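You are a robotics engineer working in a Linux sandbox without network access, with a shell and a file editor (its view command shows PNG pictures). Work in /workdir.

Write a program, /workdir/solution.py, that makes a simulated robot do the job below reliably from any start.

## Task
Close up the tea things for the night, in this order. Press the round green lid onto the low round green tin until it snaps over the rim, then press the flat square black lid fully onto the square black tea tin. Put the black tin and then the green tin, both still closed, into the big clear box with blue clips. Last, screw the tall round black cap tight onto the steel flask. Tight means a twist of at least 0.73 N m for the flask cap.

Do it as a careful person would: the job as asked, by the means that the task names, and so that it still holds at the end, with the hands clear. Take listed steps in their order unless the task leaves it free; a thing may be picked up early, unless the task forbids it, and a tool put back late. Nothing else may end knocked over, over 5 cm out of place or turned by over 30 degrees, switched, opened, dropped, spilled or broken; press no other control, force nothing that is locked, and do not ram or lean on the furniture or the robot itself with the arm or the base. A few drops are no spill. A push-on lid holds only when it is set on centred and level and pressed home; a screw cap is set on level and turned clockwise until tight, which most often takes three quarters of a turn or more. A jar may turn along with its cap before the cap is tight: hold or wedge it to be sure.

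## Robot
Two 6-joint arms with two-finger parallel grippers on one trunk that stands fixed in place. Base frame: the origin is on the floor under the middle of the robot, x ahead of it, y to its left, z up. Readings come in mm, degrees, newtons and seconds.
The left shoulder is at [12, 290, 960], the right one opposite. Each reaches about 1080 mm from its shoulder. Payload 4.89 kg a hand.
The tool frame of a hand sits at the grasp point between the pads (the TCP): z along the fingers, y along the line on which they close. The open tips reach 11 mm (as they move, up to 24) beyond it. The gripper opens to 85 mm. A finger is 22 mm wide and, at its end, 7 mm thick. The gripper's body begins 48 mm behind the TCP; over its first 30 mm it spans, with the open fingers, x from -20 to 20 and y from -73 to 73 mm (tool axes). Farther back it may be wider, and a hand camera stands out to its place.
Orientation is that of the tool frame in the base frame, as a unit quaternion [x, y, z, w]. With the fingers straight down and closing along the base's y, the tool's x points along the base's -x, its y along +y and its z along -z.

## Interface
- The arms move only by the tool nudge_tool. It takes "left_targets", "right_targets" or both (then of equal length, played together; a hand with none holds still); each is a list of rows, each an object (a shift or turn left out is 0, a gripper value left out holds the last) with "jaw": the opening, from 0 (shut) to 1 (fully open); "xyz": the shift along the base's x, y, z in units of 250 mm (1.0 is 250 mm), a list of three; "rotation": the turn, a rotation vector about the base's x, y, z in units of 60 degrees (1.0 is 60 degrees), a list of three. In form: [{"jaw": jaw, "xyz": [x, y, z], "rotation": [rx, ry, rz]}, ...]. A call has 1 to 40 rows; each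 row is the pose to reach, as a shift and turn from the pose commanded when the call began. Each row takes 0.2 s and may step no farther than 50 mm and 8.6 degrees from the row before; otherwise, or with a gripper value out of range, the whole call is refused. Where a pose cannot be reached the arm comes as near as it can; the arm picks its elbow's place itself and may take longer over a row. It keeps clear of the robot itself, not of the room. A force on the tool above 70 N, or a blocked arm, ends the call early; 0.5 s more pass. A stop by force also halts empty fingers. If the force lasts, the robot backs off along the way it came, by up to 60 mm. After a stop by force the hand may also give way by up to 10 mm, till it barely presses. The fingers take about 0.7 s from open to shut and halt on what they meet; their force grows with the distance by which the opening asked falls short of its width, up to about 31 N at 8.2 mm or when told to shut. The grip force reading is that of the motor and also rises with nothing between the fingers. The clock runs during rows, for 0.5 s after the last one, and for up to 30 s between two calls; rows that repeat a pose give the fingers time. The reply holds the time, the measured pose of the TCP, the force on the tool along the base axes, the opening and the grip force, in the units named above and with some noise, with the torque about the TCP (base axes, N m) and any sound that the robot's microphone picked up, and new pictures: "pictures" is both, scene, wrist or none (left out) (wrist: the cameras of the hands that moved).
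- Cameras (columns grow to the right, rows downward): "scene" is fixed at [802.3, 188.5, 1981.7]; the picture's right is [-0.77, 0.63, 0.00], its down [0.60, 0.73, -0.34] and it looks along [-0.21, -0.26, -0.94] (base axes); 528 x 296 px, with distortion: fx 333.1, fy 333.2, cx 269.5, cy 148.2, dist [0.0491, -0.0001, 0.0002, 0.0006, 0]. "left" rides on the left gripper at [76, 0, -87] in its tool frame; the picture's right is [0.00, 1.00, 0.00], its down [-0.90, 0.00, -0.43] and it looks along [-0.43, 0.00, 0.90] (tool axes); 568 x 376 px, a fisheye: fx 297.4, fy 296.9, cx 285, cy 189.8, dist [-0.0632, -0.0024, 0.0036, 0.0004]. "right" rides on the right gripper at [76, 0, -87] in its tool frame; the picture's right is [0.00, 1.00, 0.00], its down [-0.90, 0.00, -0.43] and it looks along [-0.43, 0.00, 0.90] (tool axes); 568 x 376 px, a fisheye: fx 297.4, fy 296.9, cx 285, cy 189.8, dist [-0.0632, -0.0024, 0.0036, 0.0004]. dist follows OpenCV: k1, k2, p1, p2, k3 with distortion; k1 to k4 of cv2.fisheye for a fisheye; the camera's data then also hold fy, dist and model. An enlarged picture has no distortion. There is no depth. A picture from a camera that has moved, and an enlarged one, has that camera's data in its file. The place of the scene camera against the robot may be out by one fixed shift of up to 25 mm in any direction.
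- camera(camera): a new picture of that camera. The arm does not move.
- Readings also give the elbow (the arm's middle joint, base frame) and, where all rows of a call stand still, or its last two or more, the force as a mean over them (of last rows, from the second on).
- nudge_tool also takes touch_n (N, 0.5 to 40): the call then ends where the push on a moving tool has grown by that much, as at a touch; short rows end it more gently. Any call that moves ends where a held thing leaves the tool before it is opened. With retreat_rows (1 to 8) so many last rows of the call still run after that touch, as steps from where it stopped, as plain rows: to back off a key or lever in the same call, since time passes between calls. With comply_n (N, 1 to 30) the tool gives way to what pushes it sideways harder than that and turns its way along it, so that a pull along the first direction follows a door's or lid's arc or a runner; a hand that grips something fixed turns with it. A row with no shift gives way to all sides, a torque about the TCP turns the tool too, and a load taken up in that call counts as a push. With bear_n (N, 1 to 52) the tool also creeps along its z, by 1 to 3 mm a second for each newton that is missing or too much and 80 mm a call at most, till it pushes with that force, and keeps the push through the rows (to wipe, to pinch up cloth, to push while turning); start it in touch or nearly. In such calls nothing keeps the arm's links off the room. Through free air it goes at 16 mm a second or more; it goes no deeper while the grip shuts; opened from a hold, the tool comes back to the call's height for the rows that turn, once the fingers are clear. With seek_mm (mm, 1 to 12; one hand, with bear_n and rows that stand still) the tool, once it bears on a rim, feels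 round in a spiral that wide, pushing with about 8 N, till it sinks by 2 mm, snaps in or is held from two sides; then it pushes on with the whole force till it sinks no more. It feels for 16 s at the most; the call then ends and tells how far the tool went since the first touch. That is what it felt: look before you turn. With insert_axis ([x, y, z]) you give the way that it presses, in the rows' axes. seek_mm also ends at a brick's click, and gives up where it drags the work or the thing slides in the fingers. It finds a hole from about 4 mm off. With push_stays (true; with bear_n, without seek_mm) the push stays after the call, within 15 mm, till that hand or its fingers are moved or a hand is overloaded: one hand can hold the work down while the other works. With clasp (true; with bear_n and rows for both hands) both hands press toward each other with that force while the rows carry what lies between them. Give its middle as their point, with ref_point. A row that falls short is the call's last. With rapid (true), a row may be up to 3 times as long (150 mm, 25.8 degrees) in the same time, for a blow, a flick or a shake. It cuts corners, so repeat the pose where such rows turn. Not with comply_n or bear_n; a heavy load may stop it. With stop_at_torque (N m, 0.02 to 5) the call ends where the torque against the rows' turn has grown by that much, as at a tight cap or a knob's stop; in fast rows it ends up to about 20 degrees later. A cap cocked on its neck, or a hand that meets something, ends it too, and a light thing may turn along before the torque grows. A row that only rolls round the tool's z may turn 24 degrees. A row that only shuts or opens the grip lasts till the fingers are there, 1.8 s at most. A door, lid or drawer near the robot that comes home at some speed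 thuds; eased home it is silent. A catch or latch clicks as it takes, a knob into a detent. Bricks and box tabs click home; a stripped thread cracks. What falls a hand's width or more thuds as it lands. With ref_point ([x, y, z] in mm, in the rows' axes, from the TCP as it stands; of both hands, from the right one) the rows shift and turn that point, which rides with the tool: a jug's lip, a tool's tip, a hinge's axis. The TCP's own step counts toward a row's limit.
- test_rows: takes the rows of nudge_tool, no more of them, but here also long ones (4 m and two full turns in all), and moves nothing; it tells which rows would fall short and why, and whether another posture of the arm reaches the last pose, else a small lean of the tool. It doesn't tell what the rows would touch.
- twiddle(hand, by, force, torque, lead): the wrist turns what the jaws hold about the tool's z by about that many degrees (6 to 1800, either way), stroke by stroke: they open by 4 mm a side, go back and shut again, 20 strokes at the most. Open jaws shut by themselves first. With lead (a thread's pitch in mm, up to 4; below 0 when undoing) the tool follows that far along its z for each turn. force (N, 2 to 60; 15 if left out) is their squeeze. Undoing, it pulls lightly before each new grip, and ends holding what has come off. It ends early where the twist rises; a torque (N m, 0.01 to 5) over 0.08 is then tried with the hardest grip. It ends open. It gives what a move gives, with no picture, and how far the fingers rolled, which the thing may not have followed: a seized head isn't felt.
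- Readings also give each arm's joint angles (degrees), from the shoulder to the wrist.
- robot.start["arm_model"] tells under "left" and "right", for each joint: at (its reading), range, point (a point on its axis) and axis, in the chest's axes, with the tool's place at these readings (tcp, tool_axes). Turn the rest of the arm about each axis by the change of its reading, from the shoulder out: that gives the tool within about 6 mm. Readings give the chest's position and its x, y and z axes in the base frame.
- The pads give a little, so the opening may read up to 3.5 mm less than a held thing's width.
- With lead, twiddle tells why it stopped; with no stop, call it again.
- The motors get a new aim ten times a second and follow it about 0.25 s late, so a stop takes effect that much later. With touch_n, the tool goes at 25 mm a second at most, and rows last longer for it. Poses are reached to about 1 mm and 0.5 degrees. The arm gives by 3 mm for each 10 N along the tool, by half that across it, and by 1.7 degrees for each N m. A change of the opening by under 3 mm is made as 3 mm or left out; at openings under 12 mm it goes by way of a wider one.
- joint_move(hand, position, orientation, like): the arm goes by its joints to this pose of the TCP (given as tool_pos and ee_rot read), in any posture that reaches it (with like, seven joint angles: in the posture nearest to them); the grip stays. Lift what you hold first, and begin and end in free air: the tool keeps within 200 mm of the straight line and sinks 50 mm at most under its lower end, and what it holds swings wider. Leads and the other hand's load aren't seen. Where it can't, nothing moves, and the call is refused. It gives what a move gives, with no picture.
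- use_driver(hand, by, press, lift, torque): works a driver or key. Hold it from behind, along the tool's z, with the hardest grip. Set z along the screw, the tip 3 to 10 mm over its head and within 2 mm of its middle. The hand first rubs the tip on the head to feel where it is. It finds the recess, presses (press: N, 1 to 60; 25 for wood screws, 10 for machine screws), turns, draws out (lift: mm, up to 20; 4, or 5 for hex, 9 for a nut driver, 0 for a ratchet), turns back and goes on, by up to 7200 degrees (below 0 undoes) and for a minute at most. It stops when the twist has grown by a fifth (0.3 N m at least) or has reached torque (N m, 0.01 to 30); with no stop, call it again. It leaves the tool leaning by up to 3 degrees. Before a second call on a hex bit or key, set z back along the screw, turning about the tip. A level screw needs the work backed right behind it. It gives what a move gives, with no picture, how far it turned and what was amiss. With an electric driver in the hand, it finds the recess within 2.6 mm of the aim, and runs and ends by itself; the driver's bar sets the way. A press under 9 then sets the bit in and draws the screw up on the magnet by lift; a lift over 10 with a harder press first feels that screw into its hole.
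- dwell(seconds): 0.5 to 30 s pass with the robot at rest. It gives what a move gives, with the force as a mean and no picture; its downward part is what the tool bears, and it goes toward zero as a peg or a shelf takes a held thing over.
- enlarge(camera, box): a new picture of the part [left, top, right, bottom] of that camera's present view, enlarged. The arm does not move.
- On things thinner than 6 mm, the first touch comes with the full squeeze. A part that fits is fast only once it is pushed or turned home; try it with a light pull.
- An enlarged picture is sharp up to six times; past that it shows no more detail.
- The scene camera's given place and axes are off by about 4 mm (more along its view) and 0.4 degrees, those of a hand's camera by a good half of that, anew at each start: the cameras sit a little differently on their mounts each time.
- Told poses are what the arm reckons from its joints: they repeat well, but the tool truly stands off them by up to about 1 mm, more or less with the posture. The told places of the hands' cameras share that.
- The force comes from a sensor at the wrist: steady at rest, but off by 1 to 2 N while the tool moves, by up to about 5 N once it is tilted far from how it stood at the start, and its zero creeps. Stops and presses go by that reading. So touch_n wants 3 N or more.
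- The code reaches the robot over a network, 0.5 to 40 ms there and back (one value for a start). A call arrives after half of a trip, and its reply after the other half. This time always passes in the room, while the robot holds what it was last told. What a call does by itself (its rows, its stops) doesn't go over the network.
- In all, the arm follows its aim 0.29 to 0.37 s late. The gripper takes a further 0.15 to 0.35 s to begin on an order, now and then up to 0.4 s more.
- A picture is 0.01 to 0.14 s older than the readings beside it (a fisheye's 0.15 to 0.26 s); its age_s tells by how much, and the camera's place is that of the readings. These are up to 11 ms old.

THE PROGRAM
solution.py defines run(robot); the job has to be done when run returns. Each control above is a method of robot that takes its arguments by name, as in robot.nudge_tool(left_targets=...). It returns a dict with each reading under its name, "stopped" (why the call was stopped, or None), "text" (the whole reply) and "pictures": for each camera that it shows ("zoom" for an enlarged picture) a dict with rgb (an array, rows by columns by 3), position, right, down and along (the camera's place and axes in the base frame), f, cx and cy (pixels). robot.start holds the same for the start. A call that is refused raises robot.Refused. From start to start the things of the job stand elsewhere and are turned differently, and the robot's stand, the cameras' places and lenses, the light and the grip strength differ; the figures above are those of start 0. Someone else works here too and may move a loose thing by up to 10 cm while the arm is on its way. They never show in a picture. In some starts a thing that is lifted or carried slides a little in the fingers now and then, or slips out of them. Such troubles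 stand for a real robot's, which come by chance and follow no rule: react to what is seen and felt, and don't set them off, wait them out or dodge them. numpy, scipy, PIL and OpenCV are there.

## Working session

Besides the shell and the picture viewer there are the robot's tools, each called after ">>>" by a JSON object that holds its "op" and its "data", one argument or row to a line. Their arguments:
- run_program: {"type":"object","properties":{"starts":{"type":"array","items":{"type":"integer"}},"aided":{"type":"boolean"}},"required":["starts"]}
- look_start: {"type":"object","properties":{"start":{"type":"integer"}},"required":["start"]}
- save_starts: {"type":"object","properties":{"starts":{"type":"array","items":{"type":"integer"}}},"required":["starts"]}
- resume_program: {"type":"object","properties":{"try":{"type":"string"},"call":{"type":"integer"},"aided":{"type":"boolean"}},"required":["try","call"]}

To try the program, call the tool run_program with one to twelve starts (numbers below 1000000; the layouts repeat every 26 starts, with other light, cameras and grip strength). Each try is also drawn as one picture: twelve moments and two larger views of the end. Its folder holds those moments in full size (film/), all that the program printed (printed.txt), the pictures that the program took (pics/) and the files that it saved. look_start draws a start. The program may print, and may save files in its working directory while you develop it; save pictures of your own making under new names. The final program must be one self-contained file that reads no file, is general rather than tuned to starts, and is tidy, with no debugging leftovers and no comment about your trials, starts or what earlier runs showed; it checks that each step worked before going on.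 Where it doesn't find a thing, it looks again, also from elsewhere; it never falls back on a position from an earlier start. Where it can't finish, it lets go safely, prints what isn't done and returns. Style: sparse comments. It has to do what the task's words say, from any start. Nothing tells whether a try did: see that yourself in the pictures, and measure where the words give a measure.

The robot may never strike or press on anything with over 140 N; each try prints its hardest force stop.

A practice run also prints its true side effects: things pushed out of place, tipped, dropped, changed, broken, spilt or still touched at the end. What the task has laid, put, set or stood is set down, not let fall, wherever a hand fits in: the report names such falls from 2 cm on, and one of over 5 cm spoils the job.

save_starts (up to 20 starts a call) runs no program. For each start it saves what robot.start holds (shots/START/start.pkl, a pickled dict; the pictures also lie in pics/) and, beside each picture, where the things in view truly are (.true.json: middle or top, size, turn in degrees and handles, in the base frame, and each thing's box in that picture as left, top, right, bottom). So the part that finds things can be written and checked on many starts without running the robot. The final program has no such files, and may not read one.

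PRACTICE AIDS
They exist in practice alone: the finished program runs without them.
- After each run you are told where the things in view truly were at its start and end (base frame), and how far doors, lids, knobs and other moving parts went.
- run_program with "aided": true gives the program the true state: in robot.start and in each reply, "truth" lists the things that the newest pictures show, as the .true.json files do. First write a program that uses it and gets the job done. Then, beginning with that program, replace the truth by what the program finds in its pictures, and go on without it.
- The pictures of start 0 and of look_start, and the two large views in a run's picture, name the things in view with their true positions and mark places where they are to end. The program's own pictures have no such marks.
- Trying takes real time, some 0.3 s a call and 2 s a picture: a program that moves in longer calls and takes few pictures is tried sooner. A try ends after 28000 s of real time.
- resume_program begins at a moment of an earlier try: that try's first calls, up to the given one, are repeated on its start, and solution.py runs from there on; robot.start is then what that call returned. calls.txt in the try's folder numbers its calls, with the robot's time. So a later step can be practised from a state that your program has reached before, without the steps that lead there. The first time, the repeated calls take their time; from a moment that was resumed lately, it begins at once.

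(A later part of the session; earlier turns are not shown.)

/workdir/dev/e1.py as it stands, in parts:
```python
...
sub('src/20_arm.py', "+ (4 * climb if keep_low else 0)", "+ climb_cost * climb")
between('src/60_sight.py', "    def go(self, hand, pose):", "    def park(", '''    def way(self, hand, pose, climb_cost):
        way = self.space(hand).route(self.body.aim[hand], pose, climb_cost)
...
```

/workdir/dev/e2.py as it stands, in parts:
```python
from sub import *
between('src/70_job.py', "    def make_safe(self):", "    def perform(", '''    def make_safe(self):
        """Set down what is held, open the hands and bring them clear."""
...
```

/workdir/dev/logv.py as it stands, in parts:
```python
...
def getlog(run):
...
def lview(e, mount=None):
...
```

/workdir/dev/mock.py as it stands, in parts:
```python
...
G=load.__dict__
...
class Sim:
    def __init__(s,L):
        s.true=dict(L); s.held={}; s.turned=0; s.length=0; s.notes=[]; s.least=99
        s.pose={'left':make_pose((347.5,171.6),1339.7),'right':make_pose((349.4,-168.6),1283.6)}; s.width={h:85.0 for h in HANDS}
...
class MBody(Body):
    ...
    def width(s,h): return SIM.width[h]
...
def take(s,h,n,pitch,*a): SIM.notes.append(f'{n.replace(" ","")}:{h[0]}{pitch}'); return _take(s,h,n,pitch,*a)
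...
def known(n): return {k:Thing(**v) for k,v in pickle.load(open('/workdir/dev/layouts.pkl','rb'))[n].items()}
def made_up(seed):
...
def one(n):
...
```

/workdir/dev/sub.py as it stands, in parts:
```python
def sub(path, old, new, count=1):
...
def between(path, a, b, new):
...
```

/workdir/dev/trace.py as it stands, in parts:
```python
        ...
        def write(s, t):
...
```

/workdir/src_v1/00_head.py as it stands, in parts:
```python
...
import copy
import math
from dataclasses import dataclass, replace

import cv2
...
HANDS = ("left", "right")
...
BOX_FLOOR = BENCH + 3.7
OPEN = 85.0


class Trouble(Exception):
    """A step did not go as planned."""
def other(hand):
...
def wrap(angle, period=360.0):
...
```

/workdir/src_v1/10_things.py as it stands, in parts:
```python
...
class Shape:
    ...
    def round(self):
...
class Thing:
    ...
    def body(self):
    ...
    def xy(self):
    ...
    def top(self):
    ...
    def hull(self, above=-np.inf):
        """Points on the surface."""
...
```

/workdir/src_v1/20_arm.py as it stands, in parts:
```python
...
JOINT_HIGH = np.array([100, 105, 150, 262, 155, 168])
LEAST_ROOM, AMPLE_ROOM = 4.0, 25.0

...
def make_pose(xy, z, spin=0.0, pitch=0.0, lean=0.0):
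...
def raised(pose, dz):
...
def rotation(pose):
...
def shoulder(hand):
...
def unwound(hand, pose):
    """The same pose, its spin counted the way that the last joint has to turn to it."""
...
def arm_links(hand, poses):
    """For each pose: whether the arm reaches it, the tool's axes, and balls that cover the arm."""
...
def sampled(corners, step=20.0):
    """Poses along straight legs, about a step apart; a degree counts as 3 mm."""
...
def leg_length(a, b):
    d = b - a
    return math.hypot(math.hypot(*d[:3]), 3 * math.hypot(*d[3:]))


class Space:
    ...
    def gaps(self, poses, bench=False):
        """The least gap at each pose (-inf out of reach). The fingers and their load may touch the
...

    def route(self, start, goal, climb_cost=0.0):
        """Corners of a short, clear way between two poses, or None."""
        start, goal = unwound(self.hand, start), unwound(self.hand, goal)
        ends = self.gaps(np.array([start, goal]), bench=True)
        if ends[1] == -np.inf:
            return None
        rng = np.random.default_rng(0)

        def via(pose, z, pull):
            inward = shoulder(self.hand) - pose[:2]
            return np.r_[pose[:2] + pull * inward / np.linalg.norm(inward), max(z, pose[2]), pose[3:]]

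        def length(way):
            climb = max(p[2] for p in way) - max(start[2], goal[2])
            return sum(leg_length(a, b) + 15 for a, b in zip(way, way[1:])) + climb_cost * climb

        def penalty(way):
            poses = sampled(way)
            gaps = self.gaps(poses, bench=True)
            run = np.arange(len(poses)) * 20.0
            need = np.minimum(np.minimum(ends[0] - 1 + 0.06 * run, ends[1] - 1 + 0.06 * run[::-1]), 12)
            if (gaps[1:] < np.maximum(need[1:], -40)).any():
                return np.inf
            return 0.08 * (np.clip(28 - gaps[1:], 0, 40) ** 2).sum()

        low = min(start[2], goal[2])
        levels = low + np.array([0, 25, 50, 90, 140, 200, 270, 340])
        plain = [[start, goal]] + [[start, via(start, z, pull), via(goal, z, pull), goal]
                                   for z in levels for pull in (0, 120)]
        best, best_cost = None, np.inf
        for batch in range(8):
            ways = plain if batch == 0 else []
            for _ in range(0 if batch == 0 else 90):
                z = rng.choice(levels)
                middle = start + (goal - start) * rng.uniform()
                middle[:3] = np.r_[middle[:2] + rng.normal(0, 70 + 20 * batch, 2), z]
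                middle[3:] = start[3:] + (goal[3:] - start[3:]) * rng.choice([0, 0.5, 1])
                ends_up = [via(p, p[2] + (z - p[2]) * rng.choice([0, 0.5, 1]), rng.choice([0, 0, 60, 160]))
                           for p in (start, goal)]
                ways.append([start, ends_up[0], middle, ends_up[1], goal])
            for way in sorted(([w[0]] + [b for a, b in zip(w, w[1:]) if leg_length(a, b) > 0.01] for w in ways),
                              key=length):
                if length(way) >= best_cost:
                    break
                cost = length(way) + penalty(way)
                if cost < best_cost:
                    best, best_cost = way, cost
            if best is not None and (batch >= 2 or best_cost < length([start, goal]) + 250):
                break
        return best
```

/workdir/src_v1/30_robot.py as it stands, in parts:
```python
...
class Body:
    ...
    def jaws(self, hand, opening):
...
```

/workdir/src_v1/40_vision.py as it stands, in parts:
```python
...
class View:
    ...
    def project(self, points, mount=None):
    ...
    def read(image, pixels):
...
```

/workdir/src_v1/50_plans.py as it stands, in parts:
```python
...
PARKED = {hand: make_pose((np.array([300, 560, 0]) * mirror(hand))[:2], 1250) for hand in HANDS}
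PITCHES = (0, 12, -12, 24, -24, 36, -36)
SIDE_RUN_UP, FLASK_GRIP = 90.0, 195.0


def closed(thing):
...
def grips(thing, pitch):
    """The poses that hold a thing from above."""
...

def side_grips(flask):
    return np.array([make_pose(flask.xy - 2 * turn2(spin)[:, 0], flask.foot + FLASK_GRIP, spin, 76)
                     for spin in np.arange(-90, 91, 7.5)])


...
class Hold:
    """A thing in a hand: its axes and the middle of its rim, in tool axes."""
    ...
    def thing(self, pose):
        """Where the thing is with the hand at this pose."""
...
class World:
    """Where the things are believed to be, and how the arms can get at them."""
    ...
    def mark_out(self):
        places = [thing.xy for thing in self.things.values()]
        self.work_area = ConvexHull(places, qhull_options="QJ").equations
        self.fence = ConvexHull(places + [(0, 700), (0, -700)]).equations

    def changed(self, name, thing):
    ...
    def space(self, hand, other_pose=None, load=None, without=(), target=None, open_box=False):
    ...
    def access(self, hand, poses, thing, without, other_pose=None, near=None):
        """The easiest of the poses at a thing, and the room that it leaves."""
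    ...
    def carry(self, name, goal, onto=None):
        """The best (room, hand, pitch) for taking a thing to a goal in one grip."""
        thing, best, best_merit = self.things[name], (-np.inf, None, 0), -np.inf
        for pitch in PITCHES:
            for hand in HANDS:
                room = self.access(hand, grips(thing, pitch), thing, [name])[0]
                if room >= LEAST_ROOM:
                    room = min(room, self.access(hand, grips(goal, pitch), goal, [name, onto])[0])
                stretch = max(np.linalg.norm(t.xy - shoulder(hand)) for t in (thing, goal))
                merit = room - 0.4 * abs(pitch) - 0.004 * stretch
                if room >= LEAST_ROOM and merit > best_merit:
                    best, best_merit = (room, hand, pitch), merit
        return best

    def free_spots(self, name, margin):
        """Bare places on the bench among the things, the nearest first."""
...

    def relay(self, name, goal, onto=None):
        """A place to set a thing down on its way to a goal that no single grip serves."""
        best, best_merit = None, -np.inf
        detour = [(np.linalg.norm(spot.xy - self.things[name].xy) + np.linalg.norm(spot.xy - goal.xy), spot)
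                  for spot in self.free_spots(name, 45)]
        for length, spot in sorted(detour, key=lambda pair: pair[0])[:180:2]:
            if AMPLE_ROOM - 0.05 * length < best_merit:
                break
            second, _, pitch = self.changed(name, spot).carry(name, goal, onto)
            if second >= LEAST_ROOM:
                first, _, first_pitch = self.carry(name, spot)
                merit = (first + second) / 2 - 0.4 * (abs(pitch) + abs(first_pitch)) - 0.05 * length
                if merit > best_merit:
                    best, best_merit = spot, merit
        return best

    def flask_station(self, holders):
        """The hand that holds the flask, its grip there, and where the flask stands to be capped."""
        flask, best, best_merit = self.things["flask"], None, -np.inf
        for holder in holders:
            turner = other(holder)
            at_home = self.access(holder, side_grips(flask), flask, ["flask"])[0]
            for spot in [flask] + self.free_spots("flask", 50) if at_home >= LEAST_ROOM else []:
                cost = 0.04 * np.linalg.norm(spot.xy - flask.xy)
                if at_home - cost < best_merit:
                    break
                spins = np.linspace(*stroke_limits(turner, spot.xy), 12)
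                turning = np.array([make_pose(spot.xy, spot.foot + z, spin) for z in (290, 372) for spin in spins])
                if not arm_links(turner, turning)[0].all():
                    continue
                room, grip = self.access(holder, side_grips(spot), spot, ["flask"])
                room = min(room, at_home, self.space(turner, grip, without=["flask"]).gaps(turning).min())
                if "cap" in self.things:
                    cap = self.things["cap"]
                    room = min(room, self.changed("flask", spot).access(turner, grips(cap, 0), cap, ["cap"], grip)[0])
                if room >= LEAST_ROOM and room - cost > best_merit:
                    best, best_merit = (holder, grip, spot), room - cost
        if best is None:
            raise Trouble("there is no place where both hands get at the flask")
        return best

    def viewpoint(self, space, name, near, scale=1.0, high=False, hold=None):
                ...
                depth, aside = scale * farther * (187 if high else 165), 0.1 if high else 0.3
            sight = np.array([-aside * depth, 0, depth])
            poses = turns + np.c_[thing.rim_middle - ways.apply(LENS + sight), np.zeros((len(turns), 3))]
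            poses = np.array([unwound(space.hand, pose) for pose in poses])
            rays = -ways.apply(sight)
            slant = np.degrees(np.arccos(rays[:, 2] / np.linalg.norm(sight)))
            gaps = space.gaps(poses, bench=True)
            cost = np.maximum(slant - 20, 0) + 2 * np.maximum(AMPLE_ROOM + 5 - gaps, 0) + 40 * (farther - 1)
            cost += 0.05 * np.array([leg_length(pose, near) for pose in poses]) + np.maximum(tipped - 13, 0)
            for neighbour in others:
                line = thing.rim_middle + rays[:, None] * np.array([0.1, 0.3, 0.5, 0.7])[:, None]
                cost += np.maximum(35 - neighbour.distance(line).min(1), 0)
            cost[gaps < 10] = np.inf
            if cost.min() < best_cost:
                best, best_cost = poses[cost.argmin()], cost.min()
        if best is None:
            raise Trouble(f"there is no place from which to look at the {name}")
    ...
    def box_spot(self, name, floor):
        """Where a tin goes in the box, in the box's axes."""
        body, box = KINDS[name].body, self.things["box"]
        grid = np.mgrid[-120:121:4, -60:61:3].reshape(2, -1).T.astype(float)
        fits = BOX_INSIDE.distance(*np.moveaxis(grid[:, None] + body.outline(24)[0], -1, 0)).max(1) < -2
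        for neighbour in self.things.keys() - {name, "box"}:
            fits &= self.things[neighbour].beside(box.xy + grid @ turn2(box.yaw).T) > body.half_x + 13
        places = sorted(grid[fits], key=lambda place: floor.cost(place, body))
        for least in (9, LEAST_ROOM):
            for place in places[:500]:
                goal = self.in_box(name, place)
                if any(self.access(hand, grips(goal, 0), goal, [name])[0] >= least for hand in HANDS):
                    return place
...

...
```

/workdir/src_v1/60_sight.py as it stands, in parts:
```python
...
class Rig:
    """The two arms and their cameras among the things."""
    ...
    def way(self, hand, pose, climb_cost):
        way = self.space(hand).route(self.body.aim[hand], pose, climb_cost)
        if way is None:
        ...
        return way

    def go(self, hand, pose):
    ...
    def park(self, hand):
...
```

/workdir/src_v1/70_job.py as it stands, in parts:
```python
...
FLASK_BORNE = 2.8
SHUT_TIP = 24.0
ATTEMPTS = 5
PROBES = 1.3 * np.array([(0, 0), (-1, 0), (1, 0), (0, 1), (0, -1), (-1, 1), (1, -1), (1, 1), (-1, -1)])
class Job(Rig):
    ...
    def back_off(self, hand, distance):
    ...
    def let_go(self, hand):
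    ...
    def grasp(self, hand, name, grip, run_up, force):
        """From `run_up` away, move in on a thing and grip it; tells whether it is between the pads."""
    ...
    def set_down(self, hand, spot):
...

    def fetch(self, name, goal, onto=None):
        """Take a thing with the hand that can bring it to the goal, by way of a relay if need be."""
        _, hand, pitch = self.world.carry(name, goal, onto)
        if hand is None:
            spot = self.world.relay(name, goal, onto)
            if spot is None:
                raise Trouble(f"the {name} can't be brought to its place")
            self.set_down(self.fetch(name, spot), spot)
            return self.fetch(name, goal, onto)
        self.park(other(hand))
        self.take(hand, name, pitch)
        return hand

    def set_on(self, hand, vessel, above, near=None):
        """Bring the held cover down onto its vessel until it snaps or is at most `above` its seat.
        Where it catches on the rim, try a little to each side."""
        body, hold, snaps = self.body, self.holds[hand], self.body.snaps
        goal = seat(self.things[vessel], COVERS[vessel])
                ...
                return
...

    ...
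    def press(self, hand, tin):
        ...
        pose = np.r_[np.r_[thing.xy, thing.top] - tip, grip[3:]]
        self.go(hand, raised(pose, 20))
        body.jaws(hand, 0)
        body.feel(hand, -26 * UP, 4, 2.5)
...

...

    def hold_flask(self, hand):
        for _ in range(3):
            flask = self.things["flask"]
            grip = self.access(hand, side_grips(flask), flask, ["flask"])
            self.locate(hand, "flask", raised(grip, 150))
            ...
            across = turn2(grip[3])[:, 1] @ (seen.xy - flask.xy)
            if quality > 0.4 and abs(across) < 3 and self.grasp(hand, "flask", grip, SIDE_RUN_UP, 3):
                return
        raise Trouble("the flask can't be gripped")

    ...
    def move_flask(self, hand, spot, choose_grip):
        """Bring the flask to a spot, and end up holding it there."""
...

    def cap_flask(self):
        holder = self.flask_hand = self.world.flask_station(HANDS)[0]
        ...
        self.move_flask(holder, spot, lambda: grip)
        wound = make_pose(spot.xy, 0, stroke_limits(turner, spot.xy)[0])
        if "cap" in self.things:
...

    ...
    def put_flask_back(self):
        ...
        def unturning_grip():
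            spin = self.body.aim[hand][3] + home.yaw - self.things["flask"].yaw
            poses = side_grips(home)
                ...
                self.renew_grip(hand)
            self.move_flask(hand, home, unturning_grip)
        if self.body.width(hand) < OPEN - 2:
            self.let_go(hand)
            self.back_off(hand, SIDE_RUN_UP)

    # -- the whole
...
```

```bash
cd /workdir/dev && cat > t23.py <<'EOF'
import mock
from mock import *
for n in (179,183,197,208,209,217,229,237):
    L=made_up(n); W=World(); W.things=dict(L); W.mark_out()
    for k in ('green lid','black lid','green tin','black tin'): del W.things[k]
    f,c=L['flask'],L['cap']
    print(n,'flask',f.xy.round(),'cap',c.xy,'box',L['box'].xy,'side room',[W.access(h,side_grips(f),f,['flask'])[0].round() for h in HANDS],
      'cap room',[W.access(h,grips(c,0),c,['cap'])[0].round() for h in HANDS], 'spots',len(W.free_spots('flask',50)))
    print('   reach',''.join(str(int(x)) for x in arm_links('left',side_grips(f))[0]), W.space('left',without=['flask'],target=f).gaps(side_grips(f)).round())
EOF
python t23.py
```

```text
179 flask [747. 184.] cap [800.  30.] box [ 850. -200.] side room [np.float64(21.0), np.float64(21.0)] cap room [np.float64(-62.0), np.float64(25.0)] spots 285
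   reach 0000011111111111110000001 [-inf -inf -inf -inf -inf  21.  21.  21.  21.  21.  21.  21.  21.  21.  21.  21.  21.  21. -inf -inf -inf -inf -inf -inf  17.]
183 flask [1005.  233.] cap [800.  30.] box [ 850. -200.] side room [np.float64(21.0), np.float64(-inf)] cap room [np.float64(25.0), np.float64(25.0)] spots 321
   reach 0000011111111111111000000 [-inf -inf -inf -inf -inf  -2.  18.  21.  21.  21.  21.  21.  21.  21.  21.  21.  21.  21.  21. -inf -inf -inf -inf -inf -inf]
197 flask [845. 254.] cap [800.  30.] box [ 850. -200.] side room [np.float64(21.0), np.float64(21.0)] cap room [np.float64(7.0), np.float64(25.0)] spots 239
   reach 0000011111111111111000000 [-inf -inf -inf -inf -inf  21.  21.  21.  21.  21.  21.  21.  21.  21.  21.  21.  21.  21.  21. -inf -inf -inf -inf -inf -inf]
208 flask [1020.   27.] cap [800.  30.] box [ 850. -200.] side room [np.float64(21.0), np.float64(4.0)] cap room [np.float64(25.0), np.float64(25.0)] spots 244
   reach 0000011111111100000000000 [-inf -inf -inf -inf -inf  21.  21.  21.  21.  21.  21.  21.  21.  21. -inf -inf -inf -inf -inf -inf -inf -inf -inf -inf -inf]
209 flask [1014. -106.] cap [750. -70.] box [ 800. -300.] side room [np.float64(-inf), np.float64(5.0)] cap room [np.float64(25.0), np.float64(25.0)] spots 289
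   reach 0000000000000000000000000 [-inf -inf -inf -inf -inf -inf -inf -inf -inf -inf -inf -inf -inf -inf -inf -inf -inf -inf -inf -inf -inf -inf -inf -inf -inf]
217 flask [1017.  258.] cap [750. -20.] box [ 800. -250.] side room [np.float64(21.0), np.float64(-inf)] cap room [np.float64(25.0), np.float64(25.0)] spots 384
   reach 0000011111111111111000000 [-inf -inf -inf -inf -inf  21.  21.  21.  21.  21.  21.  21.  21.  21.  21.  21.  21.  21.  21. -inf -inf -inf -inf -inf -inf]
229 flask [996. 136.] cap [700.  30.] box [ 750. -200.] side room [np.float64(21.0), np.float64(-inf)] cap room [np.float64(25.0), np.float64(25.0)] spots 341
   reach 0000111111111111110000000 [-inf -inf -inf -inf  -4.  16.  21.  21.  21.  21.  21.  21.  21.  21.  21.  21.  21.  21. -inf -inf -inf -inf -inf -inf -inf]
237 flask [950. 238.] cap [750. -70.] box [ 800. -300.] side room [np.float64(21.0), np.float64(-inf)] cap room [np.float64(25.0), np.float64(25.0)] spots 284
   reach 0000011111111111111000000 [-inf -inf -inf -inf -inf -56. -35. -12.  12.  21.  21.  21.  21.  21.  21.  21.  21.  21.  21. -inf -inf -inf -inf -inf -inf]
```

```bash
cd /workdir/dev && cat sub.py && cat > e5.py <<'EOF'
from sub import *
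between('../src/20_arm.py','    def route(self, start, goal','@@END@@','') if False else None
s=open('../src/20_arm.py').read()
i=s.index('    def route(self, start, goal')
s=s[:i]+'''    def route(self, start, goal, climb_cost=0.0):
        """Corners of a short, clear way between two poses, or None. Legs grow from both ends, at first
        upward and toward the shoulder, then at random, until two of them can be joined."""
        ends = np.array([unwound(self.hand, start), unwound(self.hand, goal)])
        end_gaps = self.gaps(ends, bench=True)
        low, high = sorted(ends[:, 2])

        def length(a, b):
            climb = np.abs(np.maximum(a[..., 2], high) - np.maximum(b[..., 2], high))
            return leg_length(a, b) + 15 + climb_cost * climb / 2

        def cost(a, b):
            poses = sampled([a, b])[1:]
            gaps = self.gaps(poses, bench=True)
            need = (end_gaps - 1 + 0.06 * leg_length(poses[:, None], ends)).min(1)
            if (gaps < np.clip(need, -40, 12)).any():
                return np.inf
            return length(a, b) + 0.08 * (np.clip(28 - gaps, 0, 40) ** 2).sum()

        def plain_steps(tree):
            pose = tree[0][1][0]
            inward = (shoulder(self.hand) - pose[:2]) / np.linalg.norm(shoulder(self.hand) - pose[:2])
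            return [(tree[0], np.r_[pose[:2] + pull * inward, z, pose[3:]])
                    for z in low + np.array([25, 50, 90, 140, 200, 270, 340]) if z > pose[2] for pull in (0, 120)]

        def random_step(tree):
            branch = tree[int(len(tree) * RNG.uniform() ** 1.5)]
            pose, span = branch[1][-1], RNG.choice([15, 40, 100])
            toward = np.repeat(RNG.choice([0, 0, 0.3, 0.6, 1], 4), [2, 1, 1, 2]) * (ends[RNG.integers(2)] - pose)
            step = pose + toward + RNG.normal([0, 0, 0.5 * span, 0, 0, 0], span * np.array([1, 1, 1, 0.2, 0, 0]))
            return branch, raised(step, max(low - step[2], 0))

        trees, tried = [[(0.0, [end])] for end in ends], set()
        best, best_cost = None, np.inf
        for growth in range(12 if end_gaps[1] > -np.inf else 0):
            for tree in trees:
                for (so_far, way), step in [random_step(tree) for _ in range(60)] if growth else plain_steps(tree):
                    if (total := so_far + cost(way[-1], step)) < best_cost:
                        tree.append((total, way + [step]))
            costs, tips = zip(*[(np.array([c for c, _ in tree]), np.array([w[-1] for _, w in tree])) for tree in trees])
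            bounds = costs[0][:, None] + costs[1] + length(tips[0][:, None], tips[1])
            pairs = [pair for pair in zip(*np.unravel_index(bounds.argsort(None), bounds.shape)) if pair not in tried]
            for i, j in pairs[:250]:
                tried.add((i, j))
                if bounds[i, j] < best_cost and (total := costs[0][i] + costs[1][j] + cost(tips[0][i], tips[1][j])) < best_cost:
                    best, best_cost = trees[0][i][1] + trees[1][j][1][::-1], total
            if best_cost < length(*ends) + 250 or best and growth >= 2:
                break
        return best
'''
s=s.replace('''    d = b - a
    return math.hypot(math.hypot(*d[:3]), 3 * math.hypot(*d[3:]))
''','''    return np.linalg.norm((b - a) * [1, 1, 1, 3, 3, 3], axis=-1)
''')
open('../src/20_arm.py','w').write(s)
sub('../src/00_head.py','OPEN = 85.0\n','OPEN = 85.0\nRNG = np.random.default_rng(0)\n')
sub('../src/50_plans.py','0.05 * np.array([leg_length(pose, near) for pose in poses])','0.05 * leg_length(poses, near)')
EOF
python e5.py; export OMP_NUM_THREADS=1 OPENBLAS_NUM_THREADS=1; python mock.py 18,0,1,2,3,8,13,12
```

```text
def sub(path, old, new, count=1):
    path='/workdir/'+path
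    s=open(path).read(); assert old in s,(path,old); open(path,'w').write(s.replace(old,new,count))
def between(path, a, b, new):
    path='/workdir/'+path
    s=open(path).read(); i=s.index(a); j=s.index(b,i) if b else len(s); open(path,'w').write(s[:i]+new+s[j:])
18 BAD  0.0m 0s CRASH Traceback (most recent call last):   File "/workdir/dev/mock.py", line 69, in simulate     try: run(None)          ~~~^^^^^^   File "<string>", line 1503, in run   File "<string>", line 1484, in perform   File "<string>", line 1477, in make_safe   File "<string>", line 967, in park   File "<string>", line 963, in go   File "<string>", line 956, in way   File "<string>", line 360, in route   File "<string>", line 350, in random_step NameError: name 'RNG' is not defined. Did you mean: 'Rig'?  
0 BAD  0.0m 0s CRASH Traceback (most recent call last):   File "/workdir/dev/mock.py", line 69, in simulate     try: run(None)          ~~~^^^^^^   File "<string>", line 1503, in run   File "<string>", line 1484, in perform   File "<string>", line 1477, in make_safe   File "<string>", line 967, in park   File "<string>", line 963, in go   File "<string>", line 956, in way   File "<string>", line 360, in route   File "<string>", line 350, in random_step NameError: name 'RNG' is not defined. Did you mean: 'Rig'?  
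1 BAD  0.0m 0s CRASH Traceback (most recent call last):   File "/workdir/dev/mock.py", line 69, in simulate     try: run(None)          ~~~^^^^^^   File "<string>", line 1503, in run   File "<string>", line 1484, in perform   File "<string>", line 1477, in make_safe   File "<string>", line 967, in park   File "<string>", line 963, in go   File "<string>", line 956, in way   File "<string>", line 360, in route   File "<string>", line 350, in random_step NameError: name 'RNG' is not defined. Did you mean: 'Rig'?  
2 BAD  0.0m 0s CRASH Traceback (most recent call last):   File "/workdir/dev/mock.py", line 69, in simulate     try: run(None)          ~~~^^^^^^   File "<string>", line 1503, in run   File "<string>", line 1484, in perform   File "<string>", line 1477, in make_safe   File "<string>", line 967, in park   File "<string>", line 963, in go   File "<string>", line 956, in way   File "<string>", line 360, in route   File "<string>", line 350, in random_step NameError: name 'RNG' is not defined. Did you mean: 'Rig'?  
3 BAD  0.0m 0s CRASH Traceback (most recent call last):   File "/workdir/dev/mock.py", line 69, in simulate     try: run(None)          ~~~^^^^^^   File "<string>", line 1503, in run   File "<string>", line 1484, in perform   File "<string>", line 1477, in make_safe   File "<string>", line 967, in park   File "<string>", line 963, in go   File "<string>", line 956, in way   File "<string>", line 360, in route   File "<string>", line 350, in random_step NameError: name 'RNG' is not defined. Did you mean: 'Rig'?  
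8 BAD  0.0m 0s CRASH Traceback (most recent call last):   File "/workdir/dev/mock.py", line 69, in simulate     try: run(None)          ~~~^^^^^^   File "<string>", line 1503, in run   File "<string>", line 1484, in perform   File "<string>", line 1477, in make_safe   File "<string>", line 967, in park   File "<string>", line 963, in go   File "<string>", line 956, in way   File "<string>", line 360, in route   File "<string>", line 350, in random_step NameError: name 'RNG' is not defined. Did you mean: 'Rig'?  
13 BAD  0.0m 0s CRASH Traceback (most recent call last):   File "/workdir/dev/mock.py", line 69, in simulate     try: run(None)          ~~~^^^^^^   File "<string>", line 1503, in run   File "<string>", line 1484, in perform   File "<string>", line 1477, in make_safe   File "<string>", line 967, in park   File "<string>", line 963, in go   File "<string>", line 956, in way   File "<string>", line 360, in route   File "<string>", line 350, in random_step NameError: name 'RNG' is not defined. Did you mean: 'Rig'?  
12 BAD  0.0m 0s CRASH Traceback (most recent call last):   File "/workdir/dev/mock.py", line 69, in simulate     try: run(None)          ~~~^^^^^^   File "<string>", line 1503, in run   File "<string>", line 1484, in perform   File "<string>", line 1477, in make_safe   File "<string>", line 967, in park   File "<string>", line 963, in go   File "<string>", line 956, in way   File "<string>", line 360, in route   File "<string>", line 350, in random_step NameError: name 'RNG' is not defined. Did you mean: 'Rig'?  Traceback (most recent call last):
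  File "/workdir/dev/e5.py", line 60, in <module>
    sub('../src/00_head.py','OPEN = 85.0\n','OPEN = 85.0\nRNG = np.random.default_rng(0)\n')
    ~~~^^^^^^^^^^^^^^^^^^^^^^^^^^^^^^^^^^^^^^^^^^^^^^^^^^^^^^^^^^^^^^^^^^^^^^^^^^^^^^^^^^^^^
  File "/workdir/dev/sub.py", line 3, in sub
    s=open(path).read(); assert old in s,(path,old); open(path,'w').write(s.replace(old,new,count))
      ~~~~^^^^^^
FileNotFoundError: [Errno 2] No such file or directory: '/workdir/../src/00_head.py'
```

```bash
cd /workdir/dev && cat > e5.py <<'EOF'
from sub import *
between('src/20_arm.py','    def route(self, start, goal',None,'''
class Router:
    """Finds a short, clear way between two poses. Legs grow from both ends, at first upward and toward
    the shoulder and then at random, until two of them can be joined."""

    def __init__(self, space, start, goal, climb_cost):
        self.space, self.climb_cost = space, climb_cost
        self.ends = np.array([unwound(space.hand, start), unwound(space.hand, goal)])
        self.end_gaps = space.gaps(self.ends, bench=True)
        self.low, self.high = sorted(self.ends[:, 2])

    def length(self, a, b):
        climb = np.abs(np.maximum(a[..., 2], self.high) - np.maximum(b[..., 2], self.high))
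        return leg_length(a, b) + 15 + self.climb_cost * climb / 2

    def cost(self, a, b):
        """A leg's length, and more where it passes close to something. Near the ends it may be as close as they are."""
        poses = sampled([a, b])[1:]
        gaps = self.space.gaps(poses, bench=True)
        need = (self.end_gaps - 1 + 0.06 * leg_length(poses[:, None], self.ends)).min(1)
        if (gaps < np.clip(need, -40, 12)).any():
            return np.inf
        return self.length(a, b) + 0.08 * (np.clip(28 - gaps, 0, 40) ** 2).sum()

    def plain_steps(self, tree):
        pose = tree[0].corners[0]
        inward = shoulder(self.space.hand) - pose[:2]
        for z in self.low + np.array([25, 50, 90, 140, 200, 270, 340]):
            for pull in (0, 120) if z > pose[2] else ():
                yield tree[0], np.r_[pose[:2] + pull * inward / np.linalg.norm(inward), z, pose[3:]]

    def random_steps(self, tree):
        for _ in range(60):
            way, span = tree[int(len(tree) * RNG.uniform() ** 1.5)], RNG.choice([15, 40, 100])
            share = np.repeat(RNG.choice([0, 0, 0.3, 0.6, 1], 4), [2, 1, 1, 2])
            step = way.corners[-1] + share * (RNG.choice(self.ends) - way.corners[-1])
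            step += span * RNG.normal([0, 0, 0.5, 0, 0, 0], [1, 1, 1, 0.2, 0, 0])
            yield way, raised(step, max(self.low - step[2], 0))

    def find(self):
        """The corners of the way, or None."""
        outward, inward = trees = [[Way(0.0, [end])] for end in self.ends]
        best, tried = Way(np.inf, None), set()
        for growth in range(12 if self.end_gaps[1] > -np.inf else 0):
            for tree in trees:
                for way, step in self.random_steps(tree) if growth else self.plain_steps(tree):
                    longer = Way(way.cost + self.cost(way.corners[-1], step), way.corners + [step])
                    if longer.cost < best.cost:
                        tree.append(longer)
            tips = [np.array([way.corners[-1] for way in tree]) for tree in trees]
            so_far = np.add.outer(*([way.cost for way in tree] for tree in trees))
            bounds = so_far + self.length(tips[0][:, None], tips[1])
            pairs = zip(*np.unravel_index(bounds.argsort(None), bounds.shape))
            for i, j in [pair for pair in pairs if pair not in tried][:250]:
                tried.add((i, j))
                if bounds[i, j] < best.cost and (cost := so_far[i, j] + self.cost(tips[0][i], tips[1][j])) < best.cost:
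                    best = Way(cost, outward[i].corners + inward[j].corners[::-1])
            if best.cost < self.length(*self.ends) + 250 or best.corners and growth >= 2:
                break
        return best.corners
''')
sub('src/20_arm.py','\n\nclass Router:','\n\nWay = namedtuple("Way", "cost corners")\n\n\nclass Router:')
sub('src/00_head.py','OPEN = 85.0\n','OPEN = 85.0\nRNG = np.random.default_rng(0)\n')
sub('src/00_head.py','import math\n','import math\nfrom collections import namedtuple\n')
sub('src/50_plans.py','0.05 * np.array([leg_length(pose, near) for pose in poses])','0.05 * leg_length(poses, near)')
sub('src/60_sight.py','self.space(hand).route(self.body.aim[hand], pose, climb_cost)','Router(self.space(hand), self.body.aim[hand], pose, climb_cost).find()')
EOF
python e5.py; export OMP_NUM_THREADS=1 OPENBLAS_NUM_THREADS=1; python mock.py 18,0,1,2,3,8,13,12 | cut -c1-400
```

```text
18 BAD greenlid:l12 blacklid:l0 blacktin:l0 blacktin:l0 19.8m 18s Trouble: the left arm has no clear way. Trouble: the left arm has no clear way. Not done: putting the black tin into the box, putting the green tin into the box, screwing the cap onto the flask, putting the flask back. 
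0 ok  greenlid:l0 blacklid:l0 blacktin:r24 greentin:r0 flask:l288 cap:r0 flask:l288 22.4m 10s 
1 ok  greenlid:l0 blacklid:l0 blacktin:l24 greentin:r0 flask:l223 cap:r0 flask:l223 23.6m 7s 
2 ok  greenlid:l0 blacklid:l0 blacktin:l24 greentin:r0 flask:l377 cap:r0 flask:l377 23.8m 6s 
3 ok  greenlid:l0 blacklid:l12 blacktin:l24 greentin:r0 flask:l374 cap:r0 flask:l374 24.3m 9s 
8 ok  greenlid:l0 blacklid:l24 blacktin:l24 blacktin:r0 greentin:r24 flask:l286 cap:r0 flask:l286 27.8m 17s 
13 ok  greenlid:l0 blacklid:l0 blacktin:l0 blacktin:r0 greentin:r-24 flask:l177 cap:r0 flask:l177 24.6m 15s 
12 ok  greenlid:l0 blacklid:l0 blacktin:l12 greentin:r-24 flask:l138 cap:r0 flask:l138 23.4m 8s 
```

```bash
cd /workdir/dev && cat > t24.py <<'EOF'
from mock import *
L=known(18); W=World(); W.things=dict(L); W.mark_out()
for k in ('green lid','black lid'): del W.things[k]
W.things['black tin']=closed(L['black tin']); W.things['green tin']=closed(L['green tin'])
sp=W.space('left'); a=np.array([830,106,1140,-156,-12,0.]); t=W.things['black tin']; b=raised(W.access('left',grips(t,0),t,['black tin'])[1],38); print(b)
print(sp.gaps(sampled([a,b]),True).round())
for z in range(990,1150,20):
    print(z,*[ ' '.join(f'{g:4.0f}' for g in sp.gaps(np.array([b+[dx*.91,dx*.41,z-b[2],0,p,0] for dx in (-30,-15,0,15,30)]),True))+' |' for p in (0,-4,-8,-12)])
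t0=time.time(); print(Router(sp,a,b,0).find(),time.time()-t0)
print(Router(sp,b,PARKED['left'],0).find(),time.time()-t0)
EOF
python t24.py; python t22.py 18 2>&1
```

```text
[ 861.  120.  989. -156.    0.    0.]
[40. 40. 35. 19.  4. -5. -2.  5. 12.]
990  -18   -3   12   13 -inf |  -24  -10    5   13   13 |  -31  -16   -2   12   12 |  -37  -23   -8    7   12 |
1010  -18   -3   12   26 -inf |  -24  -10    5   20   32 |  -31  -16   -2   13   28 |  -37  -23   -8    7   21 |
1030  -18   -3   12 -inf -inf |  -24  -10    5   20 -inf |  -31  -16   -2   13   28 |  -37  -23   -8    7   21 |
1050   -6    4 -inf -inf -inf |  -11   -3    9 -inf -inf |  -16  -10    2   15   29 |  -20  -18   -6    8   22 |
1070   13 -inf -inf -inf -inf |    8   13   21 -inf -inf |    4    7   14   25 -inf |    0    1    7   17   30 |
1090 -inf -inf -inf -inf -inf |   28   31 -inf -inf -inf |   24   26   31 -inf -inf |   20   21   25   32   40 |
1110 -inf -inf -inf -inf -inf |   40 -inf -inf -inf -inf |   40   40 -inf -inf -inf |   39   40   40   40 -inf |
1130 -inf -inf -inf -inf -inf | -inf -inf -inf -inf -inf |   40 -inf -inf -inf -inf |   40   40   40 -inf -inf |
[array([ 830.,  106., 1140., -156.,  -12.,    0.]), array([ 869.6 ,  155.75,  999.57, -153.54,    0.  ,    0.  ]), array([ 861.,  120.,  989., -156.,    0.,    0.])] 0.16493535041809082
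[array([ 861.,  120.,  989., -156.,    0.,    0.]), array([ 842.76,  183.83, 1089.1 , -160.54,    0.  ,    0.  ]), array([ 300.,  560., 1250.,    0.,    0.,    0.])] 0.3815798759460449

NOWAY ['stow_tin', 'fetch', 'set_down', 'hover', 'go'] left [ 861.  120.  981. -156.    0.    0.] [660. -40. 966. -66.   0.   0.] gaps [12. 15.] up a [ 12.  12. -inf -inf -inf -inf] up b [ 24.  24.  24.  24.  40. -inf]
18 BAD greenlid:l12 blacklid:l0 blacktin:l0 14.8m 10s Trouble: the left arm has no clear way. Not done: putting the black tin into the box, putting th
```

```bash
cd /workdir/dev && cat > e5.py <<'EOF'
from sub import *
sub('src/20_arm.py','''        for _ in range(60):
            way, span = tree[int(len(tree) * RNG.uniform() ** 1.5)], RNG.choice([15, 40, 100])
            share = np.repeat(RNG.choice([0, 0, 0.3, 0.6, 1], 4), [2, 1, 1, 2])
            step = way.corners[-1] + share * (RNG.choice(self.ends) - way.corners[-1])
''','''        lures = [*self.ends, PARKED[self.space.hand]]
        for _ in range(60):
            way, span = tree[RNG.integers(len(tree))], RNG.choice([15, 40, 100])
            share = np.repeat(RNG.choice([0, 0, 0.3, 0.6, 1], 4), [2, 1, 1, 2])
            step = way.corners[-1] + share * (RNG.choice(lures) - way.corners[-1])
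''')
EOF
python e5.py; cat > t24.py <<'EOF'
from mock import *
L=known(18); W=World(); W.things=dict(L); W.mark_out()
for k in ('green lid','black lid'): del W.things[k]
t=closed(L['black tin']); W.things['black tin']=t; W.things['green tin']=closed(L['green tin'])
g=W.access('left',grips(t,0),t,['black tin'])[1]; H=Hold('black tin',t,g); del W.things['black tin']
sp=W.space('left',load=H.hull())
for k in range(8):
    t0=time.time(); w=Router(sp,raised(g,30),np.array([660,-40,966,-66,0,0.]),4).find(); print(None if w is None else np.round(w)[:,:4].astype(int).tolist(),round(time.time()-t0,1))
EOF
python t24.py
```

```text
[[861, 120, 981, -156], [875, 156, 1005, -162], [472, 205, 1038, -79], [577, -43, 1109, -64], [565, 33, 1106, -66], [660, -40, 966, -66]] 0.9
[[861, 120, 981, -156], [866, 134, 966, -103], [740, 312, 1100, -100], [565, 33, 1016, -66], [660, -40, 966, -66]] 0.8
[[861, 120, 981, -156], [854, 150, 987, -158], [864, 168, 1012, -147], [490, 214, 1051, -28], [565, 33, 991, -66], [660, -40, 966, -66]] 1.0
[[861, 120, 981, -156], [879, 220, 973, -156], [524, 405, 1016, -107], [565, 33, 991, -66], [660, -40, 966, -66]] 0.9
[[861, 120, 981, -156], [861, 120, 991, -156], [863, 126, 990, -158], [584, 454, 988, -20], [435, 356, 991, -51], [577, -46, 973, -66], [660, -40, 991, -66], [660, -40, 966, -66]] 0.6
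[[861, 120, 981, -156], [861, 140, 997, -168], [749, 263, 1024, -118], [565, 33, 1016, -66], [660, -40, 966, -66]] 0.7
[[861, 120, 981, -156], [861, 120, 991, -156], [701, 394, 1022, -151], [565, 33, 1016, -66], [660, -40, 966, -66]] 0.6
[[861, 120, 981, -156], [861, 120, 991, -156], [760, 287, 966, -158], [702, 334, 976, -156], [648, 359, 1037, -108], [565, 33, 1016, -66], [660, -40, 966, -66]] 0.6
```

```bash
cd /workdir/dev && cat > t25.py <<'EOF'
import mock
from mock import *
_acc=Rig.access
def acc(s,h,poses,thing,without,near=None):
    try: r=_acc(s,h,poses,thing,without,near)
    except Trouble:
        print('NOROOM',thing,poses[:,3],s.body.aim[h].round(),s.things['flask'],file=sys.stderr); raise
    if 'flask' in thing.kind and poses[0,4]>60: print('grip',r.round(),file=sys.stderr)
    return r
Rig.access=acc
_cf=Job.carry_flask
def cf(s,h,g): print('carry to',g.round(),file=sys.stderr); return _cf(s,h,g)
Job.carry_flask=cf
G['ATTEMPTS']=1
for n in (217,229,237): print(one(n)[:150])
EOF
export OMP_NUM_THREADS=1 OPENBLAS_NUM_THREADS=1; python t25.py 2>&1
```

```text
grip [1015.  258. 1045.    0.   76.    0.]
grip [1015.  258. 1045.    0.   76.    0.]
carry to [ 618.   61. 1045.  -22.   76.    0.]
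NOROOM Thing(kind='closed flask', x=np.float64(1017.1174045981013), y=np.float64(258.1060927442043), yaw=-178.730231063893, foot=850.0) [-90.  -82.5 -75.  -67.5 -60. ] [ 618.   61. 1045.  -22.   76.    0.] Thing(kind='closed flask', x=620.0, y=60.00000000000002, yaw=158.76976893610703, foot=850.0)
grip [ 994.  136. 1045.   -7.   76.    0.]
grip [ 994.  136. 1045.   -7.   76.    0.]
carry to [ 578.  101. 1045.  -15.   76.    0.]
NOROOM Thing(kind='closed flask', x=np.float64(995.9630915138202), y=np.float64(136.12649172815463), yaw=-176.37968847383198, foot=850.0) [-90.  -82.5 -75.  -67.5 -60. ] [ 578.  101. 1045.  -15.   76.    0.] Thing(kind='closed flask', x=579.9999999999999, y=100.0, yaw=176.12031152616802, foot=850.0)
grip [ 948.  238. 1045.    0.   76.    0.]
grip [ 948.  238. 1045.    0.   76.    0.]
carry to [ 658.   21. 1045.  -22.   76.    0.]
NOROOM Thing(kind='closed flask', x=np.float64(949.6893452180735), y=np.float64(238.2963877908246), yaw=-173.63023817170327, foot=850.0) [-90.  -82.5 -75.  -67.5 -60. ] [ 658.   21. 1045.  -22.   76.    0.] Thing(kind='closed flask', x=660.0, y=19.99999999999999, yaw=163.86976182829676, foot=850.0)
217 BAD greenlid:l0 blacklid:l0 blacktin:l24 greentin:l0 greentin:r0 flask:l444 cap:r0 flask:l444 24.9m 22s Trouble: the left hand has no room at the 
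229 BAD greenlid:l0 blacklid:l12 blacktin:l12 greentin:r0 flask:l418 cap:r0 flask:l418 24.5m 6s Trouble: the left hand has no room at the closed flask
237 BAD greenlid:l0 blacklid:l0 blacktin:r12 greentin:l0 greentin:r0 flask:l363 cap:r0 flask:l363 23.9m 22s Trouble: the left hand has no room at the 
```

```bash
cd /workdir/dev && cat > e5.py <<'EOF'
from sub import *
P='src/50_plans.py'; J='src/70_job.py'
sub(P,'SIDE_RUN_UP, FLASK_GRIP = 90.0, 195.0\n','SIDE_RUN_UP, FLASK_GRIP = 90.0, 195.0\nSHUT_TIP = 24.0\n')
sub(J,'SHUT_TIP = 24.0\n','')
sub(P,'def side_grips(flask):','''def presses(thing, pitch):
    """The poses that put the shut fingertips on the middle of a thing's top."""
    poses = np.array([make_pose(thing.xy, thing.top, spin, pitch) for spin in range(0, 360, 15)])
    poses[:, :3] -= rotation(poses).apply([11 * np.sign(pitch), 0, SHUT_TIP])
    return poses


def side_grips(flask):''')
sub(P,'''        self.work_area = ConvexHull(places, qhull_options="QJ").equations
''','''        front = min(x for x, _ in places)
        self.work_area = ConvexHull(places + [(front, y) for _, y in places], qhull_options="QJ").equations
''')
sub(P,'''        thing, best, best_merit = self.things[name], (-np.inf, None, 0), -np.inf
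''','''        thing, best, best_merit = self.things[name], (-np.inf, None, 0), -np.inf
        slant_cost = 1.5 if thing.body.height < 20 else 0.4  # slanted pads catch little of a flat lid
''')
sub(P,'merit = room - 0.4 * abs(pitch) - 0.004 * stretch','merit = room - slant_cost * abs(pitch) - 0.004 * stretch')
sub(P,'    def relay(self, name, goal, onto=None):','''    def elsewhere(self, name, serves):
        """The nearest place for a thing that is in the way, such that the world then `serves`."""
        for spot in self.free_spots(name, 50)[::3]:
            if serves(self.changed(name, spot)):
                return spot
        raise Trouble(f"there is no place where the {name} is out of the way")

    def in_reach(self, thing, without):
        return any(self.access(hand, grips(thing, pitch), thing, without)[0] >= FAIR_ROOM
                   for pitch in PITCHES for hand in HANDS)

    def flask_access(self, hand):
        flask = self.things["flask"]
        return self.access(hand, side_grips(flask), flask, ["flask"])

    def cap_room(self, hand, other_pose):
        cap = self.things.get("cap")
        return AMPLE_ROOM if cap is None else self.access(hand, grips(cap, 0), cap, ["cap"], other_pose)[0]

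    def relay(self, name, goal, onto=None):''')
sub('src/20_arm.py','LEAST_ROOM, AMPLE_ROOM = 4.0, 25.0','LEAST_ROOM, FAIR_ROOM, AMPLE_ROOM = 4.0, 9.0, 25.0')
sub(P,'for least in (9, LEAST_ROOM):','for least in (FAIR_ROOM, LEAST_ROOM):')
sub(P,'at_home = self.access(holder, side_grips(flask), flask, ["flask"])[0]','at_home = self.flask_access(holder)[0]')
between(P,'''                room, grip = self.access(holder, side_grips(spot), spot, ["flask"])''','''                if room >= LEAST_ROOM and room - cost > best_merit''','''                staged = self.changed("flask", spot)
                room, grip = staged.flask_access(holder)
                room = min(room, at_home, self.space(turner, grip, without=["flask"]).gaps(turning).min())
                if room >= LEAST_ROOM:
                    at_cap = staged.cap_room(turner, grip)
                    cost += max(room - at_cap, 0) if at_cap >= LEAST_ROOM else AMPLE_ROOM
''')
between(J,'    def fetch(self, name, goal, onto=None):','    def set_on(','''    def fetch(self, name, goal, onto=None):
        """Take a thing with the hand that can bring it to the goal. Where no grip serves both ends,
        set it down on the way first, or else stand the flask aside."""
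        for _ in range(4):
            _, hand, pitch = self.world.carry(name, goal, onto)
            if hand is not None:
                self.park(other(hand))
                self.take(hand, name, pitch)
                return hand
            spot = self.world.relay(name, goal, onto)
            if spot is not None:
                self.set_down(self.fetch(name, spot), spot)
            else:
                self.stand_flask_aside([self.things[name], goal], [name, onto])
        raise Trouble(f"the {name} can't be brought to its place")

''')
between(J,'''        for pitch in PITCHES:
            room, grip = self.world.access(hand, grips(thing, pitch)''','''        self.go(hand, raised(pose, 20))
        body.jaws(hand, 0)''','''        options = [self.world.access(hand, presses(thing, pitch), thing, [tin], near=body.aim[hand])
                   for pitch in PITCHES]
        room, pose = max(options, key=lambda option: option[0] - abs(option[1][4]))
        if room < LEAST_ROOM:
            raise Trouble(f"the {hand} hand has no room to press on the {tin}")
''')
sub(J,'''    def hold_flask(self, hand):
        for _ in range(3):
''','''    def hold_flask(self, hand):
        self.park(other(hand))
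        for _ in range(3):
''')
sub(J,'''self.grasp(hand, "flask", grip, SIDE_RUN_UP, 3):
''','''self.grasp(hand, "flask", grip, SIDE_RUN_UP, 3):
                self.flask_hand, self.flask_home = hand, self.flask_home or flask
''')
between(J,'    def cap_flask(self):','''        wound = make_pose(''','''    def release_flask(self, hand):
        if self.body.width(hand) < OPEN - 2:
            self.let_go(hand)
            self.back_off(hand, SIDE_RUN_UP)

    def stand_flask_aside(self, places, without):
        """Move the flask to where it lets a hand get at these places."""
        hand = self.flask_hand or max(HANDS, key=lambda h: self.world.flask_access(h)[0])
        spot = self.world.elsewhere("flask", lambda world: world.flask_access(hand)[0] >= FAIR_ROOM
                                    and all(world.in_reach(place, without) for place in places))
        self.move_flask(hand, spot, lambda: self.world.changed("flask", spot).flask_access(hand)[1])
        self.release_flask(hand)

    def cap_flask(self):
        holder, grip, spot = self.world.flask_station([self.flask_hand] if self.flask_hand else HANDS)
        turner = other(holder)

        def cap_in_reach(world, room=FAIR_ROOM):
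            return world.changed("flask", spot).cap_room(turner, grip) >= room

        if not cap_in_reach(self.world, LEAST_ROOM):
            aside = self.world.elsewhere("cap", cap_in_reach)
            self.set_down(self.fetch("cap", aside), aside)
        self.hold_flask(holder)
        _, grip, spot = self.world.flask_station([holder])
        self.move_flask(holder, spot, lambda: grip)
''')
sub(J,'spin = self.body.aim[hand][3] + home.yaw - self.things["flask"].yaw','spin = wrap(self.body.aim[hand][3] + home.yaw - self.things["flask"].yaw)')
sub(J,'''            self.move_flask(hand, home, unturning_grip)
        if self.body.width(hand) < OPEN - 2:
            self.let_go(hand)
            self.back_off(hand, SIDE_RUN_UP)
''','''            self.move_flask(hand, home, unturning_grip)
        self.release_flask(hand)
''')
EOF
python e5.py; export OMP_NUM_THREADS=1 OPENBLAS_NUM_THREADS=1; python mock.py 100,127,222,18,119,169,187,238,179,183,197,208,209,217,229,237 | sed 's/Not done: \([^,]*\).*/ND \1/' | cut -c1-400
```

```text
100 ok  greenlid:l0 flask:r141 blacklid:l24 blacktin:l24 greentin:r0 flask:r310 cap:l0 flask:r320 29.7m 17s 
127 ok  greenlid:r0 flask:r149 blacklid:l-36 blacktin:l24 blacktin:r12 greentin:r0 flask:r267 cap:l0 flask:r374 28.9m 22s 
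222 ok  greenlid:l0 flask:l53 blacklid:l-24 blacktin:l24 greentin:r-12 flask:l189 cap:r0 flask:l199 28.0m 10s 
18 meh greenlid:l0 blacklid:l0 blacktin:l0 blacktin:r0 greentin:r-12 greentin:r-12 flask:l103 cap:r0 flask:l103 32.5m 10s Trouble: the right hand has no room at the closed green tin. Done. 
119 ok  greenlid:l0 blacklid:l12 blacktin:l0 greentin:r-36 flask:l441 cap:r0 flask:l441 25.7m 5s 
169 ok  greenlid:l0 blacklid:l24 blacktin:l12 blacktin:r0 greentin:r-12 flask:l289 cap:r0 flask:l289 27.1m 12s 
187 ok  greenlid:l0 blacklid:l12 flask:r21 blacktin:l24 greentin:r0 flask:r481 cap:l0 flask:r471 29.8m 17s 
238 ok  greenlid:l0 blacklid:l12 blacktin:l24 greentin:l0 greentin:r0 flask:l222 cap:r0 flask:l222 25.0m 21s 
179 ok  greenlid:l0 blacklid:l0 blacktin:l0 blacktin:r0 greentin:r-12 flask:r179 cap:l0 flask:r179 26.5m 15s 
183 ok  greenlid:l0 blacklid:l0 blacktin:l36 greentin:l0 greentin:r0 flask:l433 cap:r0 flask:l433 26.5m 23s 
197 ok  greenlid:l0 blacklid:l0 blacktin:l36 greentin:l0 greentin:r0 flask:r355 cap:l0 flask:r355 28.2m 22s 
208 ok  greenlid:l0 blacklid:l0 blacktin:l36 greentin:l0 greentin:r0 flask:l402 cap:r0 flask:l402 27.2m 15s 
209 ok  greenlid:l0 blacklid:l24 blacktin:l36 greentin:l0 greentin:r0 flask:r435 cap:l0 flask:r435 25.9m 21s 
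217 ok  greenlid:l0 blacklid:l0 blacktin:l24 greentin:l0 greentin:r0 flask:l444 cap:r0 flask:l444 25.4m 15s 
229 ok  greenlid:l0 blacklid:l12 blacktin:l12 greentin:r0 flask:l418 cap:r0 flask:l418 27.1m 6s 
237 ok  greenlid:l0 blacklid:l0 blacktin:r12 greentin:l0 greentin:r0 flask:l363 cap:r0 flask:l363 24.2m 16s 
```

```bash
cd /workdir/dev && python - <<'EOF'
from sub import *
sub('dev/mock.py',"s.true=dict(L);","s.true={k:replace(t,yaw=0.0) if t.body.round else t for k,t in L.items()};")
EOF
export OMP_NUM_THREADS=1 OPENBLAS_NUM_THREADS=1; (python mock.py 0 26 > m0.txt; python mock.py 240 440 > m2.txt) > /dev/null 2>&1 &
cd /workdir/dev && cat > t26.py <<'EOF'
from logv import *
log=getlog('023_start107'); ims=[]
for e in (log[0],log[3]):
    v=lview(e); im=cv2.resize(v.camera['rgb'],None,fx=1.3,fy=1.3)
    for x in (300,350,400):
        px=v.project(np.array([[x,y,850] for y in range(-800,900,20)],float))*1.3
        for q in px: cv2.circle(im,np.int32(q).tolist(),1,(255,0,0) if x==350 else (0,255,0),-1)
    ims.append(im)
cv2.imwrite('/workdir/pics/a.png',np.hstack(ims)[...,::-1])
EOF
rm -f ../pics/a.png; python t26.py
```

```text
(no output)
```

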